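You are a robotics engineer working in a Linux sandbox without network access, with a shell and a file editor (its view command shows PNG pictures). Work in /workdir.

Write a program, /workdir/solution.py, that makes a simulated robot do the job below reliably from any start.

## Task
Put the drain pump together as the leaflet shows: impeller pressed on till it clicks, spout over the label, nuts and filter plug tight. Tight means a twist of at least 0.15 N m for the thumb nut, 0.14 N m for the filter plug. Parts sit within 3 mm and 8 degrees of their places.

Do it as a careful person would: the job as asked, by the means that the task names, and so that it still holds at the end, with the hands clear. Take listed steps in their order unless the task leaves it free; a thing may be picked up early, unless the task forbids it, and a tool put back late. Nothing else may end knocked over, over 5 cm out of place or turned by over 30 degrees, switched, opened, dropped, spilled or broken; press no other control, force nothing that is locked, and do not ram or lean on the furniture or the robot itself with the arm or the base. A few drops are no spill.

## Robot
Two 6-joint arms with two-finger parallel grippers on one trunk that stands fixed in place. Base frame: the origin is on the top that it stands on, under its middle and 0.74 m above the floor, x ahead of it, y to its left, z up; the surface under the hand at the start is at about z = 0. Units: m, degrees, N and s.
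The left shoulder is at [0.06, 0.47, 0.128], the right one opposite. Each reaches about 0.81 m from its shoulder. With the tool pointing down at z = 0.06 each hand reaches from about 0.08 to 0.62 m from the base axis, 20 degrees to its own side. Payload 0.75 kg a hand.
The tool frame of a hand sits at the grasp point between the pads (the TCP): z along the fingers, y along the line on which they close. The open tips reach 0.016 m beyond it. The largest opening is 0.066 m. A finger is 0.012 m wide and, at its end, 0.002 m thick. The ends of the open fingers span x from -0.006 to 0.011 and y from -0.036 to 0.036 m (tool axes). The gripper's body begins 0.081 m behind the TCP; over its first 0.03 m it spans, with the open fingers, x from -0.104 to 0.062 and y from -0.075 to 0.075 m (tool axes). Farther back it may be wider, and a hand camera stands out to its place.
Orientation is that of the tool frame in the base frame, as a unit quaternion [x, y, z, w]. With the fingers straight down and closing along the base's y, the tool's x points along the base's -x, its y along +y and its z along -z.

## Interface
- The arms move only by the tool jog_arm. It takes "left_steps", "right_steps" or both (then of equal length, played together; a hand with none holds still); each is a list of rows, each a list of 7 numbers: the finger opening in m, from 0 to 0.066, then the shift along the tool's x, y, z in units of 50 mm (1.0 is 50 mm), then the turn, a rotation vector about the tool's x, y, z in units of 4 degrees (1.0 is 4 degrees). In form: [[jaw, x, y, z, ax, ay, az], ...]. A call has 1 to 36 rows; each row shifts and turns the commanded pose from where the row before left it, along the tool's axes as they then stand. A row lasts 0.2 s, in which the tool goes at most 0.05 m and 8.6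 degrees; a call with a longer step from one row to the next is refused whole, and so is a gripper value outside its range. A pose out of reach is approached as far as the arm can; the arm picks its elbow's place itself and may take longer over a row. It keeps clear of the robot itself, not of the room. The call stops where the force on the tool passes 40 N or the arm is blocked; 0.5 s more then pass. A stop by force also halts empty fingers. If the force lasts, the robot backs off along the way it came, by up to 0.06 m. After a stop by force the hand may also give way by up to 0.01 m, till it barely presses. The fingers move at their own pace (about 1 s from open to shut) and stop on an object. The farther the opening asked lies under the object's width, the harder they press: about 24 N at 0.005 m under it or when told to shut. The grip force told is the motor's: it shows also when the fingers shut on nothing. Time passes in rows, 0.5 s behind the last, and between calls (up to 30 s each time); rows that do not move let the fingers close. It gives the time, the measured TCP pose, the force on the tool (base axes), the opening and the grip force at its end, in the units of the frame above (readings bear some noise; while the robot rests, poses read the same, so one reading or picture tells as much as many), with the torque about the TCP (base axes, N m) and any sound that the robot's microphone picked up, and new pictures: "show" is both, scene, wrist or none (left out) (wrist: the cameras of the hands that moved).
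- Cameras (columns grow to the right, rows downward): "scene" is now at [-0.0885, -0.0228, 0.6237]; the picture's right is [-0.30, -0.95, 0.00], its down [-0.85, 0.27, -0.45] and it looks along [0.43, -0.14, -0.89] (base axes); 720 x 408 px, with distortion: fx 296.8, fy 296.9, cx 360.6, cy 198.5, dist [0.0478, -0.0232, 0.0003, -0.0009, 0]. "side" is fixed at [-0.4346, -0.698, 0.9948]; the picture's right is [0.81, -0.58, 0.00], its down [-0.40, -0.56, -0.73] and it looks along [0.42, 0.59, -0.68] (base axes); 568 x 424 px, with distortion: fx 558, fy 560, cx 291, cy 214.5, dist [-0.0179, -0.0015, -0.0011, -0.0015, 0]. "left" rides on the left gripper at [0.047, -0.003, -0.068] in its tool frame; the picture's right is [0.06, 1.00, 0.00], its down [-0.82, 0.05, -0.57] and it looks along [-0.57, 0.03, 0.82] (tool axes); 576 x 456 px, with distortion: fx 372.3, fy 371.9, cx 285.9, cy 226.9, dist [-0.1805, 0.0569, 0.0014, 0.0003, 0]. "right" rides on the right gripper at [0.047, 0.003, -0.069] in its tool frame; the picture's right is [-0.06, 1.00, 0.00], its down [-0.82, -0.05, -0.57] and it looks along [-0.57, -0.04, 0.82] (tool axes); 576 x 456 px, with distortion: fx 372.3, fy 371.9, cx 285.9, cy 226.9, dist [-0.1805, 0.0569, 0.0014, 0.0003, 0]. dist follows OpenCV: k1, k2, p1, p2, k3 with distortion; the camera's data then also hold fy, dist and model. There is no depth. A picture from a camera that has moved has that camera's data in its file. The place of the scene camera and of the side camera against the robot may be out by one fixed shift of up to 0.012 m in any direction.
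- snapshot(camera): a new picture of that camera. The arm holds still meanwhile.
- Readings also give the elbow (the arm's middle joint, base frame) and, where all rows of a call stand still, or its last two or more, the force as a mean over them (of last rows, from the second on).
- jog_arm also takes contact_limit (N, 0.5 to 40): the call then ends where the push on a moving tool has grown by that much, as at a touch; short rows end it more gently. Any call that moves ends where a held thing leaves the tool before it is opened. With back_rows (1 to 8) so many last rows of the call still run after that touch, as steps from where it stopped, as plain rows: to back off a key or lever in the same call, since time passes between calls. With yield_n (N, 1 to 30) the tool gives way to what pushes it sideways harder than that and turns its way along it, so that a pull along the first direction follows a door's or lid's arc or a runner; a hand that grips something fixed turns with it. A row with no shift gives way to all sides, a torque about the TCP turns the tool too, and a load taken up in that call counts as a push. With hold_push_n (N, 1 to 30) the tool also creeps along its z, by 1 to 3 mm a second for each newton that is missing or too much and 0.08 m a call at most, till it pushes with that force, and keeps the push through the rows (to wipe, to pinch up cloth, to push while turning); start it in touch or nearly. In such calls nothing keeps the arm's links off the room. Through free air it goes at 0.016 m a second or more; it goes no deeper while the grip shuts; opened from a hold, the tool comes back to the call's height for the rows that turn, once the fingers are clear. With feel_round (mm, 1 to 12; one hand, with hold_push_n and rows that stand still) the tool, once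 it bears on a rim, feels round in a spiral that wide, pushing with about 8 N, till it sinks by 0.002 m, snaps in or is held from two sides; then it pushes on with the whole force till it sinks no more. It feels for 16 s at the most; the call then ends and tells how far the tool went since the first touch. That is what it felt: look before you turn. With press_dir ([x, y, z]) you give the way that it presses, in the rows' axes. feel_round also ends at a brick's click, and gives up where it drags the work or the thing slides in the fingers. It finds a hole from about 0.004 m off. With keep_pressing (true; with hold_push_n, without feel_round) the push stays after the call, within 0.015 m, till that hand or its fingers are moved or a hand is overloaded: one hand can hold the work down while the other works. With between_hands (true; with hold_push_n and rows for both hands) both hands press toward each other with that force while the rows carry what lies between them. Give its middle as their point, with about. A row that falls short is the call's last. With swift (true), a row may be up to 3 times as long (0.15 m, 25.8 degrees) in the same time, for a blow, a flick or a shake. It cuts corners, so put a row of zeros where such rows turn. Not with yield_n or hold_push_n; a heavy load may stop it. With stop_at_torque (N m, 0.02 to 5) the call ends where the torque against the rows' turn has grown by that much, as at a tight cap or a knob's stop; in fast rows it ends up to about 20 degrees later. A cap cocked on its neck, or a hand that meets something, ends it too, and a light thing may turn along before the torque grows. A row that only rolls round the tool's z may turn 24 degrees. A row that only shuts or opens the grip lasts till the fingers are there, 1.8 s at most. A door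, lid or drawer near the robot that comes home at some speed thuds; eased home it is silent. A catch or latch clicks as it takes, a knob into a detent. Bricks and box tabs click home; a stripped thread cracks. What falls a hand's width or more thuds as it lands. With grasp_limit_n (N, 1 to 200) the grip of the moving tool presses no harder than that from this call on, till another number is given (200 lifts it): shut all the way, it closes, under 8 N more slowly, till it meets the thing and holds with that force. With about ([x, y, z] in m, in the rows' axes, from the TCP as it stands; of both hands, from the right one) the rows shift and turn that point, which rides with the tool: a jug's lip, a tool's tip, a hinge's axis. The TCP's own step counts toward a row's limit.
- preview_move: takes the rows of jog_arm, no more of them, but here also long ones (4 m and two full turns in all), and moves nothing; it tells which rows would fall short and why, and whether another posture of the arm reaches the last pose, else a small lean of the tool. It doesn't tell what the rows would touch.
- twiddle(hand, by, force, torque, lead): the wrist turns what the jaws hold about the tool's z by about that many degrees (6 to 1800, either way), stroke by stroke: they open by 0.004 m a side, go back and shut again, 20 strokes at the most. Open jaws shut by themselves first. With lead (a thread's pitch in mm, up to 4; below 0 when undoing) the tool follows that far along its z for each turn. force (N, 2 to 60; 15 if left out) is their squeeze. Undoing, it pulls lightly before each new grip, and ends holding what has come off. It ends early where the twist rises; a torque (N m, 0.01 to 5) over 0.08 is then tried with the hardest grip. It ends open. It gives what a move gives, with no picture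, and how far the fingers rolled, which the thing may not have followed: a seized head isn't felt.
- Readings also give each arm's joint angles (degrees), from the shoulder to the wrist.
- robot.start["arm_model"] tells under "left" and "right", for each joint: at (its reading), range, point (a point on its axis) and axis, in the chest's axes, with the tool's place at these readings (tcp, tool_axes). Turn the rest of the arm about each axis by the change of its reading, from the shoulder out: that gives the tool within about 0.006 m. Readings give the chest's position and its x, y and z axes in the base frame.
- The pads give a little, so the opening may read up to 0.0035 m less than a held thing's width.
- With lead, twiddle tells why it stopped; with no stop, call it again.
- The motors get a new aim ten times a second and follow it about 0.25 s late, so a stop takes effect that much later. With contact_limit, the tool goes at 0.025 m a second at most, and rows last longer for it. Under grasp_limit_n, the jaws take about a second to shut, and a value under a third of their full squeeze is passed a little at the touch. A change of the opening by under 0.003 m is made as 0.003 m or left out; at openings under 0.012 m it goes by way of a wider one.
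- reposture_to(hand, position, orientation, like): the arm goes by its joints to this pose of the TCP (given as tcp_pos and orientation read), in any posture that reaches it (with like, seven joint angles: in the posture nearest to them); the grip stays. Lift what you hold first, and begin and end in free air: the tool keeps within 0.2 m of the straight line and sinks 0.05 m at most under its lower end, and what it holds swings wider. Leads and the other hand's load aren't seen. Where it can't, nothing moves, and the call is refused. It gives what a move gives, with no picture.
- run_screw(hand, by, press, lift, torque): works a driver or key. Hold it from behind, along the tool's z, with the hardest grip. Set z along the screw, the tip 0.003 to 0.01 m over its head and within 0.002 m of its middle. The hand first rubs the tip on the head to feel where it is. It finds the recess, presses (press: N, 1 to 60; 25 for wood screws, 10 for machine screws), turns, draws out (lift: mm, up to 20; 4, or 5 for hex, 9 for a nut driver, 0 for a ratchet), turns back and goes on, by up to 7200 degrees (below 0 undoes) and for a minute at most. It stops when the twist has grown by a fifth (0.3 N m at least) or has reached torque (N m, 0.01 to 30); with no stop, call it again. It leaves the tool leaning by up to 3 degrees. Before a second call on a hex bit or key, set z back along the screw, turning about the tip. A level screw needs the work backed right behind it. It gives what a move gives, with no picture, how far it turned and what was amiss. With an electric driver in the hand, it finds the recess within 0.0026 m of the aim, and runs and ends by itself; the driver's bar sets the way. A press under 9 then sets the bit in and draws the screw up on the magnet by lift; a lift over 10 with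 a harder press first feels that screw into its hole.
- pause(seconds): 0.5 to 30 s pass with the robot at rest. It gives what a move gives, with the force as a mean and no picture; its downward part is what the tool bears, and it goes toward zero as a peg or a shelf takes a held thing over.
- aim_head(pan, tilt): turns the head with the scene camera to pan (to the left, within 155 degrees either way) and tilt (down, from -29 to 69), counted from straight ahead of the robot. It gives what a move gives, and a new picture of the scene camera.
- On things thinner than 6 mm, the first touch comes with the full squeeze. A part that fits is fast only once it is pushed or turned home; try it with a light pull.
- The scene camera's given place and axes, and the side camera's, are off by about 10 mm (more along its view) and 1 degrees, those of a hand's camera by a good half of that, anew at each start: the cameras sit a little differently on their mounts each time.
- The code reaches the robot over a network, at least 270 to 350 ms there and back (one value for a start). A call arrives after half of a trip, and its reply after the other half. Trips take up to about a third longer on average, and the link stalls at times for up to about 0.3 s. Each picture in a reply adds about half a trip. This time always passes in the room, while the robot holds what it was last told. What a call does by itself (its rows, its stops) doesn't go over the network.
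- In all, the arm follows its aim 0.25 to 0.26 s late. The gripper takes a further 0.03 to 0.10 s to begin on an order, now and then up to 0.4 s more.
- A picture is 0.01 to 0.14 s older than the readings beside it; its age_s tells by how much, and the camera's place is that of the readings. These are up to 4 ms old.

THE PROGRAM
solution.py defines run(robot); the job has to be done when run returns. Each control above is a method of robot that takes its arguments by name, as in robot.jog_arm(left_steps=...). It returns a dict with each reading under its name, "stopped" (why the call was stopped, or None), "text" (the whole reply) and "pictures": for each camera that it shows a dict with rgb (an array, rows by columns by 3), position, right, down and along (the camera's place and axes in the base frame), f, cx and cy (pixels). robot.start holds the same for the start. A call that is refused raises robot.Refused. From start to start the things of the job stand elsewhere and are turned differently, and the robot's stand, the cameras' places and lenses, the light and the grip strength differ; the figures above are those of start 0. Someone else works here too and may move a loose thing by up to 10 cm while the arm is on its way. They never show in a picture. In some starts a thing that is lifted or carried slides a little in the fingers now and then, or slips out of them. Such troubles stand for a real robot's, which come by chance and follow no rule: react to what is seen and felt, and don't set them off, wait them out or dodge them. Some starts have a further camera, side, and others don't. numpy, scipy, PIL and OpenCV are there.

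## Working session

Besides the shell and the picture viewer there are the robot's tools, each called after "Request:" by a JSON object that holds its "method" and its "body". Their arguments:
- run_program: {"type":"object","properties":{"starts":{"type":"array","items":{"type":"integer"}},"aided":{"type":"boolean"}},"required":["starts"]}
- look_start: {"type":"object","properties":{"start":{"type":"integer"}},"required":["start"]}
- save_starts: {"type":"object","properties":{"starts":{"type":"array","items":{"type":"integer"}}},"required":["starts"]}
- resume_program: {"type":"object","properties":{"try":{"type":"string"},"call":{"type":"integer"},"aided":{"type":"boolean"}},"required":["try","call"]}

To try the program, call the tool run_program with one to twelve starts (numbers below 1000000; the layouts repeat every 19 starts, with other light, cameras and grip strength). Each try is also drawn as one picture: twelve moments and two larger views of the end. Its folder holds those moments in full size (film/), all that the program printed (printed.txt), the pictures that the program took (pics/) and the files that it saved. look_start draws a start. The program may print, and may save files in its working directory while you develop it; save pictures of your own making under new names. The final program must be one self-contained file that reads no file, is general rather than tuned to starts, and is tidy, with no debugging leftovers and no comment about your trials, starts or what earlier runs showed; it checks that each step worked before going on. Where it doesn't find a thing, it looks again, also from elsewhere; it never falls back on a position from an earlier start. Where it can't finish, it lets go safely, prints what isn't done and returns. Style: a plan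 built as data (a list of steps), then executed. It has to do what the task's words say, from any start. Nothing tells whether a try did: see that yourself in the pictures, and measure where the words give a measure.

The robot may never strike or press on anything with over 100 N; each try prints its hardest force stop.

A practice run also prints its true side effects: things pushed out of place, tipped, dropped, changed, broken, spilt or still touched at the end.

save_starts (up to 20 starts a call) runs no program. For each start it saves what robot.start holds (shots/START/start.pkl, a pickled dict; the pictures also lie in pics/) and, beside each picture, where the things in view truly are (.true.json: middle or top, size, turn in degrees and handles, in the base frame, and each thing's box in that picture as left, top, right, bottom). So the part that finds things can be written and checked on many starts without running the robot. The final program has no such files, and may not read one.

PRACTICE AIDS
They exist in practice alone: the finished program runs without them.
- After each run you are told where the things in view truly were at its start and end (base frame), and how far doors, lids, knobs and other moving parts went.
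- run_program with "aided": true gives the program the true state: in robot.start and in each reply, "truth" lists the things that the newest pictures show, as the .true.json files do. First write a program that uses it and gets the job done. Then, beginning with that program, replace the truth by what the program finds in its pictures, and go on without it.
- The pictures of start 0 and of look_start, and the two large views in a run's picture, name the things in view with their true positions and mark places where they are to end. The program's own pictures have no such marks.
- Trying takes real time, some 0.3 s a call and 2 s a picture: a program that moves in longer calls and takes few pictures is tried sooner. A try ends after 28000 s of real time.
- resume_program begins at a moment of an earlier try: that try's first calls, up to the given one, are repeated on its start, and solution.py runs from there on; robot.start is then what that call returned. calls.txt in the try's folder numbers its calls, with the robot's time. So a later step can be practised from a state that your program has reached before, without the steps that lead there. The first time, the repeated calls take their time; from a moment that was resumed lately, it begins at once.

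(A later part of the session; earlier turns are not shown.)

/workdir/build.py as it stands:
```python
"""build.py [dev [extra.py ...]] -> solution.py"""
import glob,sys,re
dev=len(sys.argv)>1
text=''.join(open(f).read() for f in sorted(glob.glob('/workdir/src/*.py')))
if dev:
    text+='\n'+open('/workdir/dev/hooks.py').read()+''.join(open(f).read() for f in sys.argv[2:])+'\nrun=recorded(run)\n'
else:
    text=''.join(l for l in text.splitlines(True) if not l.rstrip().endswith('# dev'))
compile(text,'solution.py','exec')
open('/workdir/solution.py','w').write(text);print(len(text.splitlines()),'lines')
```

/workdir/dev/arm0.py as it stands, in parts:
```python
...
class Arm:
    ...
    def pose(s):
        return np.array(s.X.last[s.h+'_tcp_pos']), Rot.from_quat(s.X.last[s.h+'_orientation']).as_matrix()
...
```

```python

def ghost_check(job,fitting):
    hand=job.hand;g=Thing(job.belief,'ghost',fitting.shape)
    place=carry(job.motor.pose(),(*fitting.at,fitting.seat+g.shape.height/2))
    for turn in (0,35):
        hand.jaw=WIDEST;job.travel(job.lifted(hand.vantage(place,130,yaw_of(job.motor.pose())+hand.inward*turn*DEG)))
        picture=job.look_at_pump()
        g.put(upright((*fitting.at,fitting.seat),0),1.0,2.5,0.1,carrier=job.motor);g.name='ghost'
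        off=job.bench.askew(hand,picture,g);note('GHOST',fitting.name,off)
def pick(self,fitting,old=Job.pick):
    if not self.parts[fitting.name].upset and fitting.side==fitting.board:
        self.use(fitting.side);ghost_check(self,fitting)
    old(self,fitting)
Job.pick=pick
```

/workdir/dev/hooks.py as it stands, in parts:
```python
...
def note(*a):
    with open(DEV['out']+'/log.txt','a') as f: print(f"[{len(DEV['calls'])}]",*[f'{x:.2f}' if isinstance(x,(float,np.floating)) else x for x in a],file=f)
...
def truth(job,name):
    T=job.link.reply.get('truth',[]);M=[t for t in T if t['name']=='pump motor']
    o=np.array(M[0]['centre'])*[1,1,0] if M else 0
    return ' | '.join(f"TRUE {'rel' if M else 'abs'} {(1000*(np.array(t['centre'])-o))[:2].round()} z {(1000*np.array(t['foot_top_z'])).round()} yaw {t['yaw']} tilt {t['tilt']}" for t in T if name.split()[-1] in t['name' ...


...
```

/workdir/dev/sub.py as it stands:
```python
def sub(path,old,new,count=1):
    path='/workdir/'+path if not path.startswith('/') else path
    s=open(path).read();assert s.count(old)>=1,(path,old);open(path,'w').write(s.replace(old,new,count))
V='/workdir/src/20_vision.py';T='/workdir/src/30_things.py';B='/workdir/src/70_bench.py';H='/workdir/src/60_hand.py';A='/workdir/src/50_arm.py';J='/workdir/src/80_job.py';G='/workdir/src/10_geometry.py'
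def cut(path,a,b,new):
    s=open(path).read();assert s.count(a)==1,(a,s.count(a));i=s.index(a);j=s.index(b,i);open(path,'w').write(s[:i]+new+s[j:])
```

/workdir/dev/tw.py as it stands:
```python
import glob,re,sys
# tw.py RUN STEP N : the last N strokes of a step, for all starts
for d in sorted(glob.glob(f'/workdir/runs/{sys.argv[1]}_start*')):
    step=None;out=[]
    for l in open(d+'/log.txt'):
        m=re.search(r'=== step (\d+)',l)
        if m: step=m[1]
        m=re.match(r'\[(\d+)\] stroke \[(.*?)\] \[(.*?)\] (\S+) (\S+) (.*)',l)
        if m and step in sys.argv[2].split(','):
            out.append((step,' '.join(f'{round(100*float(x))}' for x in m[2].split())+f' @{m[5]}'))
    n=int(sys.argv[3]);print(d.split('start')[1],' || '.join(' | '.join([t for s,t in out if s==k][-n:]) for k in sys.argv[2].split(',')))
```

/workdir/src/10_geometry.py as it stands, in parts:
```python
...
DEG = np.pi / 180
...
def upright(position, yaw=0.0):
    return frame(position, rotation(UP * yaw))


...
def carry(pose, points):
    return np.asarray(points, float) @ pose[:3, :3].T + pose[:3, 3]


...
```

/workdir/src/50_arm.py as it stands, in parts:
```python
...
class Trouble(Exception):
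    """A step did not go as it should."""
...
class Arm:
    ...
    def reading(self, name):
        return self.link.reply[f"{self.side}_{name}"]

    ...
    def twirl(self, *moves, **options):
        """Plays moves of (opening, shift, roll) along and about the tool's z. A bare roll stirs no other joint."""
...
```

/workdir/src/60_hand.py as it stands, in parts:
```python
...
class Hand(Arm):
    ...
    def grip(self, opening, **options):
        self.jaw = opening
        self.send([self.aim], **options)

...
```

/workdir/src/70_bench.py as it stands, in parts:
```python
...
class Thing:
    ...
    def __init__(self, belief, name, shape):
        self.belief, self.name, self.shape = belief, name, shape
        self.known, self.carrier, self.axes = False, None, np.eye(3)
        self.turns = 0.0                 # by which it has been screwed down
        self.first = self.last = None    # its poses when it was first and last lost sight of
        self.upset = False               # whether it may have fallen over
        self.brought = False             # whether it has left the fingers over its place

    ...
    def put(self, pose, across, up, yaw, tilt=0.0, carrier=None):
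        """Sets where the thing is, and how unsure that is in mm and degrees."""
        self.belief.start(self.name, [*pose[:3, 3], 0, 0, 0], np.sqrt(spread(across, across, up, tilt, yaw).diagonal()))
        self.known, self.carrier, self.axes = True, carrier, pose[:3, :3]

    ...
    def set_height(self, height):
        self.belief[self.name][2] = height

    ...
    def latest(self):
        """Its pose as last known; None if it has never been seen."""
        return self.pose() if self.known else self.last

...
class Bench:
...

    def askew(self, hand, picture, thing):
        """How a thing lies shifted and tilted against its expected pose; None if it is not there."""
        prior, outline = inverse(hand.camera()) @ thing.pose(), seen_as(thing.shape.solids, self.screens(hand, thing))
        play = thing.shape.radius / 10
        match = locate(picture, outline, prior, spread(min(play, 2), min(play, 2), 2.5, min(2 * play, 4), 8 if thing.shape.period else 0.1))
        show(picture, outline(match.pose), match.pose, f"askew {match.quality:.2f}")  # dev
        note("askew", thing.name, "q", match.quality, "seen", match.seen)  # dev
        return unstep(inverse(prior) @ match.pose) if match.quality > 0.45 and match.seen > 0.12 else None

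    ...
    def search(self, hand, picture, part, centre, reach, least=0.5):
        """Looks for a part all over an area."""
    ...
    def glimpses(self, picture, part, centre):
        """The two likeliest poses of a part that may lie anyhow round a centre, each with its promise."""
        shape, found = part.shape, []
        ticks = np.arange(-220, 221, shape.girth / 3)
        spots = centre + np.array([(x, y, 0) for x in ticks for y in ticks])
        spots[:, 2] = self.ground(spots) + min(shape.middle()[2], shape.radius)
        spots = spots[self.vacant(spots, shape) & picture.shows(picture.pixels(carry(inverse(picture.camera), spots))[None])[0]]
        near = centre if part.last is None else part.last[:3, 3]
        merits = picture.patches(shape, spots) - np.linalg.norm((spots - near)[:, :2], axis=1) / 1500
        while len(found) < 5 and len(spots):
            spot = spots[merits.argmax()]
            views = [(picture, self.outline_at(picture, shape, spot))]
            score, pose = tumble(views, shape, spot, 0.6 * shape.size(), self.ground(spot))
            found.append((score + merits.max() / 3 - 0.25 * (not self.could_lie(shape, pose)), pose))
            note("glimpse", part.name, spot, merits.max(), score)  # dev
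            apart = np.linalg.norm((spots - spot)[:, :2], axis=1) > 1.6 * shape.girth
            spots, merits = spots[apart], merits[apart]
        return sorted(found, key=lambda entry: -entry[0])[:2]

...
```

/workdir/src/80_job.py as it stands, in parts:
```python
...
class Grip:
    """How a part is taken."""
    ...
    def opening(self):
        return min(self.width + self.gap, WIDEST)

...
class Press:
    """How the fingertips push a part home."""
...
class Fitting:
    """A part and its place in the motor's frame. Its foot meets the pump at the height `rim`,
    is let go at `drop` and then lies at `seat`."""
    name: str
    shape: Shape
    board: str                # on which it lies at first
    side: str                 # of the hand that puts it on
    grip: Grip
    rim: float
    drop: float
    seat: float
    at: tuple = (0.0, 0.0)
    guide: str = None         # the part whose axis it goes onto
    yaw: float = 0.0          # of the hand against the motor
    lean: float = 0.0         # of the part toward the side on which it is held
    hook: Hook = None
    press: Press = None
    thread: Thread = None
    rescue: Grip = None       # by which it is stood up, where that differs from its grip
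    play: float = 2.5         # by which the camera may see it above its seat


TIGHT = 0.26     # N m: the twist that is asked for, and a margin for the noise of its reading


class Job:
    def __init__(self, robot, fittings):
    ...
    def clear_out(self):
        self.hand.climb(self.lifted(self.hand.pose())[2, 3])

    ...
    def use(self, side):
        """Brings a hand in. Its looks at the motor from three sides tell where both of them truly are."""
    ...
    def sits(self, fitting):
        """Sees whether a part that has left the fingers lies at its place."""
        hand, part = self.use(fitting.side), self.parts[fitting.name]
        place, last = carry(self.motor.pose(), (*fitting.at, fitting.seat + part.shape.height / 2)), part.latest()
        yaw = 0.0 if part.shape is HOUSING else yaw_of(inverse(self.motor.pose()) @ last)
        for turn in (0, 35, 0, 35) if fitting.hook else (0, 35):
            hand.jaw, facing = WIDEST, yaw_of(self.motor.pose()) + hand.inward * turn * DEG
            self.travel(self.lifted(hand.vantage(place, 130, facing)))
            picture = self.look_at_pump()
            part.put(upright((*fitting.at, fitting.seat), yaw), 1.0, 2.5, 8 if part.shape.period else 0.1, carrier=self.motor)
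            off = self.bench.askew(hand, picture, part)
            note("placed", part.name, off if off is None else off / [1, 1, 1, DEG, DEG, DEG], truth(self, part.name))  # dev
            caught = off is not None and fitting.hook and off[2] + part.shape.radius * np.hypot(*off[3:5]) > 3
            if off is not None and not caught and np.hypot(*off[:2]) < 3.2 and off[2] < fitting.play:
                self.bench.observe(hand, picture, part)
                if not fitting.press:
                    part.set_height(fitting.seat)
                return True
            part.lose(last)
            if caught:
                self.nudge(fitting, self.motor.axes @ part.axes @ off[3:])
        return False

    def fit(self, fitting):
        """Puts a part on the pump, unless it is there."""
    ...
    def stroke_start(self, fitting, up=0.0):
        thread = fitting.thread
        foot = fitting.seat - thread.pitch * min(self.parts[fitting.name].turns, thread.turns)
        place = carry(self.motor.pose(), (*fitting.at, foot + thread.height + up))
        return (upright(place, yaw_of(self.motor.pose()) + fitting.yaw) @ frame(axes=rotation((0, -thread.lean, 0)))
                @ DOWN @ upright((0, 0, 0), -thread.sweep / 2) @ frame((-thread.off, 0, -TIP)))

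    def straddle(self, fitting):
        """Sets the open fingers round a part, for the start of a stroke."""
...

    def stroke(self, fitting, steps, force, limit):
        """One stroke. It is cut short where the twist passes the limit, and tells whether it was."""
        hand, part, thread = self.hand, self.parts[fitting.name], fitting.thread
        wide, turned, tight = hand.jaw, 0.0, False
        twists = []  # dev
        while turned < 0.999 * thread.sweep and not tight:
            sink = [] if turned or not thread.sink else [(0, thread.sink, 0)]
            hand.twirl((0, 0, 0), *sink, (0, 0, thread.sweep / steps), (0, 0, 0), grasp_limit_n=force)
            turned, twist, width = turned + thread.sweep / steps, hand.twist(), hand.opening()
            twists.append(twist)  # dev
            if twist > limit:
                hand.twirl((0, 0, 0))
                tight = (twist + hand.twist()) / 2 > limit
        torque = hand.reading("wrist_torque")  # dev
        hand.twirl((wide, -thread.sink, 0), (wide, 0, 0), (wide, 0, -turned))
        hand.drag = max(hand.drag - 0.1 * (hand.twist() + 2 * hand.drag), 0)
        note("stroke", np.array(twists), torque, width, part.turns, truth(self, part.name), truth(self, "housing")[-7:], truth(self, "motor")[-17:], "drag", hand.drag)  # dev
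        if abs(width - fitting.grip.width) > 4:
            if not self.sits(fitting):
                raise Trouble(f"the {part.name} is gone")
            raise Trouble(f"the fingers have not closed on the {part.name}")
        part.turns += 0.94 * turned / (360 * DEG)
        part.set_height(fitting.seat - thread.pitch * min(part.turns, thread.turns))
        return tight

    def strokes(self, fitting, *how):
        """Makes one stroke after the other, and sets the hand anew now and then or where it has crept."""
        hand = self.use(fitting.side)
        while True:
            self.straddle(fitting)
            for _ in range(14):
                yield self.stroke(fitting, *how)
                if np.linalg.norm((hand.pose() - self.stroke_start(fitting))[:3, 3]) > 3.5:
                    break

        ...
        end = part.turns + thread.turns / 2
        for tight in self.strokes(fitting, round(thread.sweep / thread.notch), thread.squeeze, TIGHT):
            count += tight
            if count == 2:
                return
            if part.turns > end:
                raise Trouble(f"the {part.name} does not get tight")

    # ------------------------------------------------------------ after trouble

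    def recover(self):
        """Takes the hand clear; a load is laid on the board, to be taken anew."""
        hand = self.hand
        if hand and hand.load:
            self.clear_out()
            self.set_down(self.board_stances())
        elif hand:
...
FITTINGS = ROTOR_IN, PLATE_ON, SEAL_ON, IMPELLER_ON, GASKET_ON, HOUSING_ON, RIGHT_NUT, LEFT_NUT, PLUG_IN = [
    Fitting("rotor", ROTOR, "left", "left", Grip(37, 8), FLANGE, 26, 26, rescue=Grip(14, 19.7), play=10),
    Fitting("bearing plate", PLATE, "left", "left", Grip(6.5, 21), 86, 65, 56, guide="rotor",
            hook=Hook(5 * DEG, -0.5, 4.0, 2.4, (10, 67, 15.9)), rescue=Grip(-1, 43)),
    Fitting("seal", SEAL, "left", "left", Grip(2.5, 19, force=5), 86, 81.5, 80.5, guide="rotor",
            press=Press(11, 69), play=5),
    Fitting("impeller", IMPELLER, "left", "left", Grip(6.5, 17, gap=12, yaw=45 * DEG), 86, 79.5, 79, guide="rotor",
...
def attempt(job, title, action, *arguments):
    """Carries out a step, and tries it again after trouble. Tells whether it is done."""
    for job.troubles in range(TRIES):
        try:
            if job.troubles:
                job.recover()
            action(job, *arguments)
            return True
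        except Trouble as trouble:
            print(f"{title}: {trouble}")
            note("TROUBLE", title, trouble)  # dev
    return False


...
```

```bash
cd /workdir; cat > dev/ny.py <<'EOF'
import pickle,re,glob,sys
def w(a): return round((a+180)%360-180)
for d in sorted(glob.glob(f'/workdir/runs/{sys.argv[1]}_start*')):
    s,c=pickle.load(open(d+'/rec.pkl','rb'))
    marks=[int(l[1:l.index(']')]) for l in open(d+'/log.txt') if re.search(r'=== step (9|10|11|12|13) ',l)]+[len(c)]
    R=[];L=[];P=[]
    for k in marks:
        for j in range(k-1,k-12,-1):
            T=c[j][2].get('truth',[]) if isinstance(c[j][2],dict) else []
            n=sorted([t for t in T if t['name']=='thumb nut'],key=lambda t:t['centre'][1]);m=[t for t in T if t['name']=='pump motor']
            if len(n)==2 and m:
                R.append(w(n[0]['yaw']-m[0]['yaw']));L.append(w(n[1]['yaw']-m[0]['yaw']));break
    print(d.split('start')[1],'right',R,'left',L)
EOF
python3 dev/ny.py 045
```

```text
55 right [5, 21, 142, 142, 142, 142] left [58, 2, 5, 5, 5, 5]
78 right [102, 121, -168, -168, -168, -168] left [58, -77, -50, -51, -51, -51]
79 right [-85, -51, 153, 153, 154, 153] left [-130, -80, -70, -70, -70, -70]
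80 right [-32, -33, 134, 134, 134, 134] left [-130, -52, -48, -49, -49, -49]
81 right [11, 11, -178, -178, -178, -179] left [160, 34, 34, 34, 34, 33]
82 right [31, 31, 174, 173, 173, 174] left [-124, -50, -45, -46, -46, -45]
83 right [4, 5, 143, 143, 143, 142] left [-64, -63, -63, -64, -63, -64]
84 right [-76, -41, 157, 156, 157, 156] left [-122, -123, -121, -121, -121, -121]
86 right [48, 63, 141, 141, 141, 141] left [-31, -75, -47, -47, -47, -47]
92 right [-15, -14, 154, 154, 154, 154] left [14, -54, -54, -55, -55, -55]
93 right [65, 66, 164, 164, 163, 163] left [59, 153, 156, 156, 156, 156]
95 right [50, 51, -162, -162, -162, -162] left [-33, -105, -106, -106, -106, -106]
```

```bash
cd /workdir
cat > /tmp/p.py <<'EOF'
exec(open('/workdir/dev/sub.py').read())
sub(B,'def askew(self, hand, picture, thing):','def askew(self, hand, picture, thing, least):')
sub(B,'if match.quality > 0.45 and match.seen > 0.12 else None','if match.quality > least and match.seen > 0.12 else None')
sub(J,'self.bench.askew(hand, picture, part)','self.bench.askew(hand, picture, part, fitting.likeness)')
sub(J,'''    play: float = 2.5         # by which the camera may see it above its seat
''','''    play: float = 2.5         # by which the camera may see it above its seat
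    likeness: float = 0.38    # with which its shape must fit a picture of its place

    def foot(self, turns):
        """The height of its foot, once it has been screwed down by so many turns."""
        return self.seat - (self.thread.pitch * min(turns, self.thread.turns) if self.thread else 0)
''')
sub(J,'play=10),','play=10, likeness=0.5),')
sub(J,'rescue=Grip(-1, 43)),','rescue=Grip(-1, 43), likeness=0.52),')
sub(J,'press=Press(11, 69), play=5),','press=Press(11, 69), play=5, likeness=0.47),')
sub(J,'''TIGHT = 0.26     # N m: the twist that is asked for, and a margin for the noise of its reading
''','''# A reading of the twist counts toward the proof that a part is tight from FIRM on, and wholly at FULL.
# Both lie above the 0.15 N m that are asked for, since the readings bear noise and friction.
FIRM, FULL, PROOF = 0.2, 0.28, 6
''')
sub(J,'''        place, last = carry(self.motor.pose(), (*fitting.at, fitting.seat + part.shape.height / 2)), part.latest()
''','''        foot, last = fitting.foot(part.turns), part.latest()
        place = carry(self.motor.pose(), (*fitting.at, foot + part.shape.height / 2))
''')
sub(J,'part.put(upright((*fitting.at, fitting.seat), yaw)','part.put(upright((*fitting.at, foot), yaw)')
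sub(J,'part.set_height(fitting.seat)','part.set_height(foot)')
sub(J,'''        foot = fitting.seat - thread.pitch * min(self.parts[fitting.name].turns, thread.turns)
        place = carry(self.motor.pose(), (*fitting.at, foot + thread.height + up))''','''        place = carry(self.motor.pose(), (*fitting.at, fitting.foot(self.parts[fitting.name].turns) + thread.height + up))''')
cut(J,'    def stroke(self, fitting, steps','    def strokes(self','''    def stroke(self, fitting, notch, force):
        """One stroke, notch by notch. A firm twist is read twice, and at a full one the hand turns no farther."""
        hand, part, thread = self.hand, self.parts[fitting.name], fitting.thread
        wide, turned, roll = hand.jaw, 0.0, notch
        twists = []  # dev
        while turned + roll < 1.001 * thread.sweep and (part.proof < PROOF or not turned):
            sink = [] if turned or not thread.sink else [(0, thread.sink, 0)]
            hand.twirl((0, 0, 0), *sink, (0, 0, roll), (0, 0, 0), grasp_limit_n=force)
            turned, twist, width = turned + roll, hand.twist(), hand.opening()
            twists.append(twist)  # dev
            part.proof += np.interp(twist, (FIRM, FULL), (0, 1))
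            roll = 0.0 if twist > (FIRM if roll else FULL) else notch
        torque = hand.reading("wrist_torque")  # dev
        hand.twirl((wide, -thread.sink, 0), (wide, 0, 0), (wide, 0, -turned))
        hand.drag = max(hand.drag - 0.1 * (hand.twist() + 2 * hand.drag), 0)
        note("stroke", np.array(twists), torque, width, part.turns, truth(self, part.name), truth(self, "housing")[-7:], truth(self, "motor")[-17:], "drag", hand.drag)  # dev
        if abs(width - fitting.grip.width) > 4:
            if not self.sits(fitting):
                raise Trouble(f"the {part.name} is gone")
            raise Trouble(f"the fingers have not closed on the {part.name}")
        part.turns += 0.94 * turned / (360 * DEG)
        part.set_height(fitting.foot(part.turns))

''')
cut(J,'    def strokes(self','    # ------------------------------------------------------------ after trouble','''    def screw(self, fitting, notch, force, until):
        """Makes one stroke after the other, and sets the hand anew now and then or where it has crept."""
        hand = self.use(fitting.side)
        while not until():
            self.straddle(fitting)
            for _ in range(14):
                self.stroke(fitting, notch, force)
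                if until() or np.linalg.norm((hand.pose() - self.stroke_start(fitting))[:3, 3]) > 3.5:
                    break

    def run_down(self, fitting):
        """Puts a part on and screws it down lightly, till shortly before it bears."""
        part, thread = self.parts[fitting.name], fitting.thread
        self.fit(fitting)
        self.screw(fitting, thread.sweep, 8, until=lambda: part.turns > thread.turns - 0.55)
        self.clear_out()
        if not self.sits(fitting):
            raise Trouble(f"the {part.name} has not gone down its thread")

    def tighten(self, fitting):
        """Screws on with a hard grip, till the twist proves the part tight."""
        part, thread = self.parts[fitting.name], fitting.thread
        if not part.carrier:
            self.run_down(fitting)
        part.proof, end = 0.0, part.turns + thread.turns / 2
        self.screw(fitting, thread.notch, thread.squeeze, until=lambda: part.proof >= PROOF or part.turns > end)
        if part.proof < PROOF:
            raise Trouble(f"the {part.name} does not get tight")

''')
sub(B,'''        self.turns = 0.0                 # by which it has been screwed down
''','''        self.turns = 0.0                 # by which it has been screwed down
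        self.proof = 0.0                 # that the readings of its twist have given of its being tight
''')
sub(J,'''        except Trouble as trouble:
            print(''','''        except (Trouble, ValueError, cv2.error) as trouble:
            print(''')
sub(B,'''        near = centre if part.last is None else part.last[:3, 3]
''','''        if not len(spots):
            return []
        near = centre if part.last is None else part.last[:3, 3]
''')
EOF
python3 /tmp/p.py; sed -i 's/askew(hand,picture,g)/askew(hand,picture,g,0.45)/' dev/ghost.py; python3 build.py dev; sed -n '/def sits/,/def press/p' src/80_job.py
```

```text
2190 lines
    def sits(self, fitting):
        """Sees whether a part that has left the fingers lies at its place."""
        hand, part = self.use(fitting.side), self.parts[fitting.name]
        foot, last = fitting.foot(part.turns), part.latest()
        place = carry(self.motor.pose(), (*fitting.at, foot + part.shape.height / 2))
        yaw = 0.0 if part.shape is HOUSING else yaw_of(inverse(self.motor.pose()) @ last)
        for turn in (0, 35, 0, 35) if fitting.hook else (0, 35):
            hand.jaw, facing = WIDEST, yaw_of(self.motor.pose()) + hand.inward * turn * DEG
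            self.travel(self.lifted(hand.vantage(place, 130, facing)))
            picture = self.look_at_pump()
            part.put(upright((*fitting.at, foot), yaw), 1.0, 2.5, 8 if part.shape.period else 0.1, carrier=self.motor)
            off = self.bench.askew(hand, picture, part, fitting.likeness)
            note("placed", part.name, off if off is None else off / [1, 1, 1, DEG, DEG, DEG], truth(self, part.name))  # dev
            caught = off is not None and fitting.hook and off[2] + part.shape.radius * np.hypot(*off[3:5]) > 3
            if off is not None and not caught and np.hypot(*off[:2]) < 3.2 and off[2] < fitting.play:
                self.bench.observe(hand, picture, part)
                if not fitting.press:
                    part.set_height(foot)
                return True
            part.lose(last)
            if caught:
                self.nudge(fitting, self.motor.axes @ part.axes @ off[3:])
        return False

    def fit(self, fitting):
        """Puts a part on the pump, unless it is there."""
        part, place = self.parts[fitting.name], carry(self.motor.pose(), (*fitting.at, 0))
        part.brought |= part.last is not None and np.linalg.norm(part.last[:2, 3] - place[:2]) < 25
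        if part.carrier or part.brought and not part.known and self.sits(fitting):
            return
        self.pick(fitting)
        self.hover(fitting)
        if fitting.drop < fitting.rim:
            self.enter(fitting)
            self.lower(fitting)
        if fitting.hook:
            self.hook_in(fitting)
        else:
            self.hand.relax()
        self.open_and_leave(fitting.grip.width + (5 if fitting.grip.aside else 8))
        if not self.sits(fitting):
            raise Trouble(f"the {fitting.name} is not at its place")

    def press(self, fitting):
```

```bash
cd /workdir && wc -l src/* && ls
```

```text
Run 044: relay_stances OK on 8 layouts (dev/e15.py)
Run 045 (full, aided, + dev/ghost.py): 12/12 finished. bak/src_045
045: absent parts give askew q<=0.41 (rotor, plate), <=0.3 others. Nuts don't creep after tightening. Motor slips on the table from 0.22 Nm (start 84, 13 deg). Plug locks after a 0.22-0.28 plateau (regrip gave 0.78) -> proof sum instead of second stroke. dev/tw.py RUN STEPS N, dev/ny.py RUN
    94 src/10_geometry.py
   441 src/20_vision.py
   137 src/30_things.py
    55 src/40_filter.py
   169 src/50_arm.py
   177 src/60_hand.py
   307 src/70_bench.py
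   727 src/80_job.py
  2107 total
an1.py
bak
build.py
dev
kin.py
mont.py
ov.py
pics
rows.npy
runs
shots
solution.py
src
start0
```

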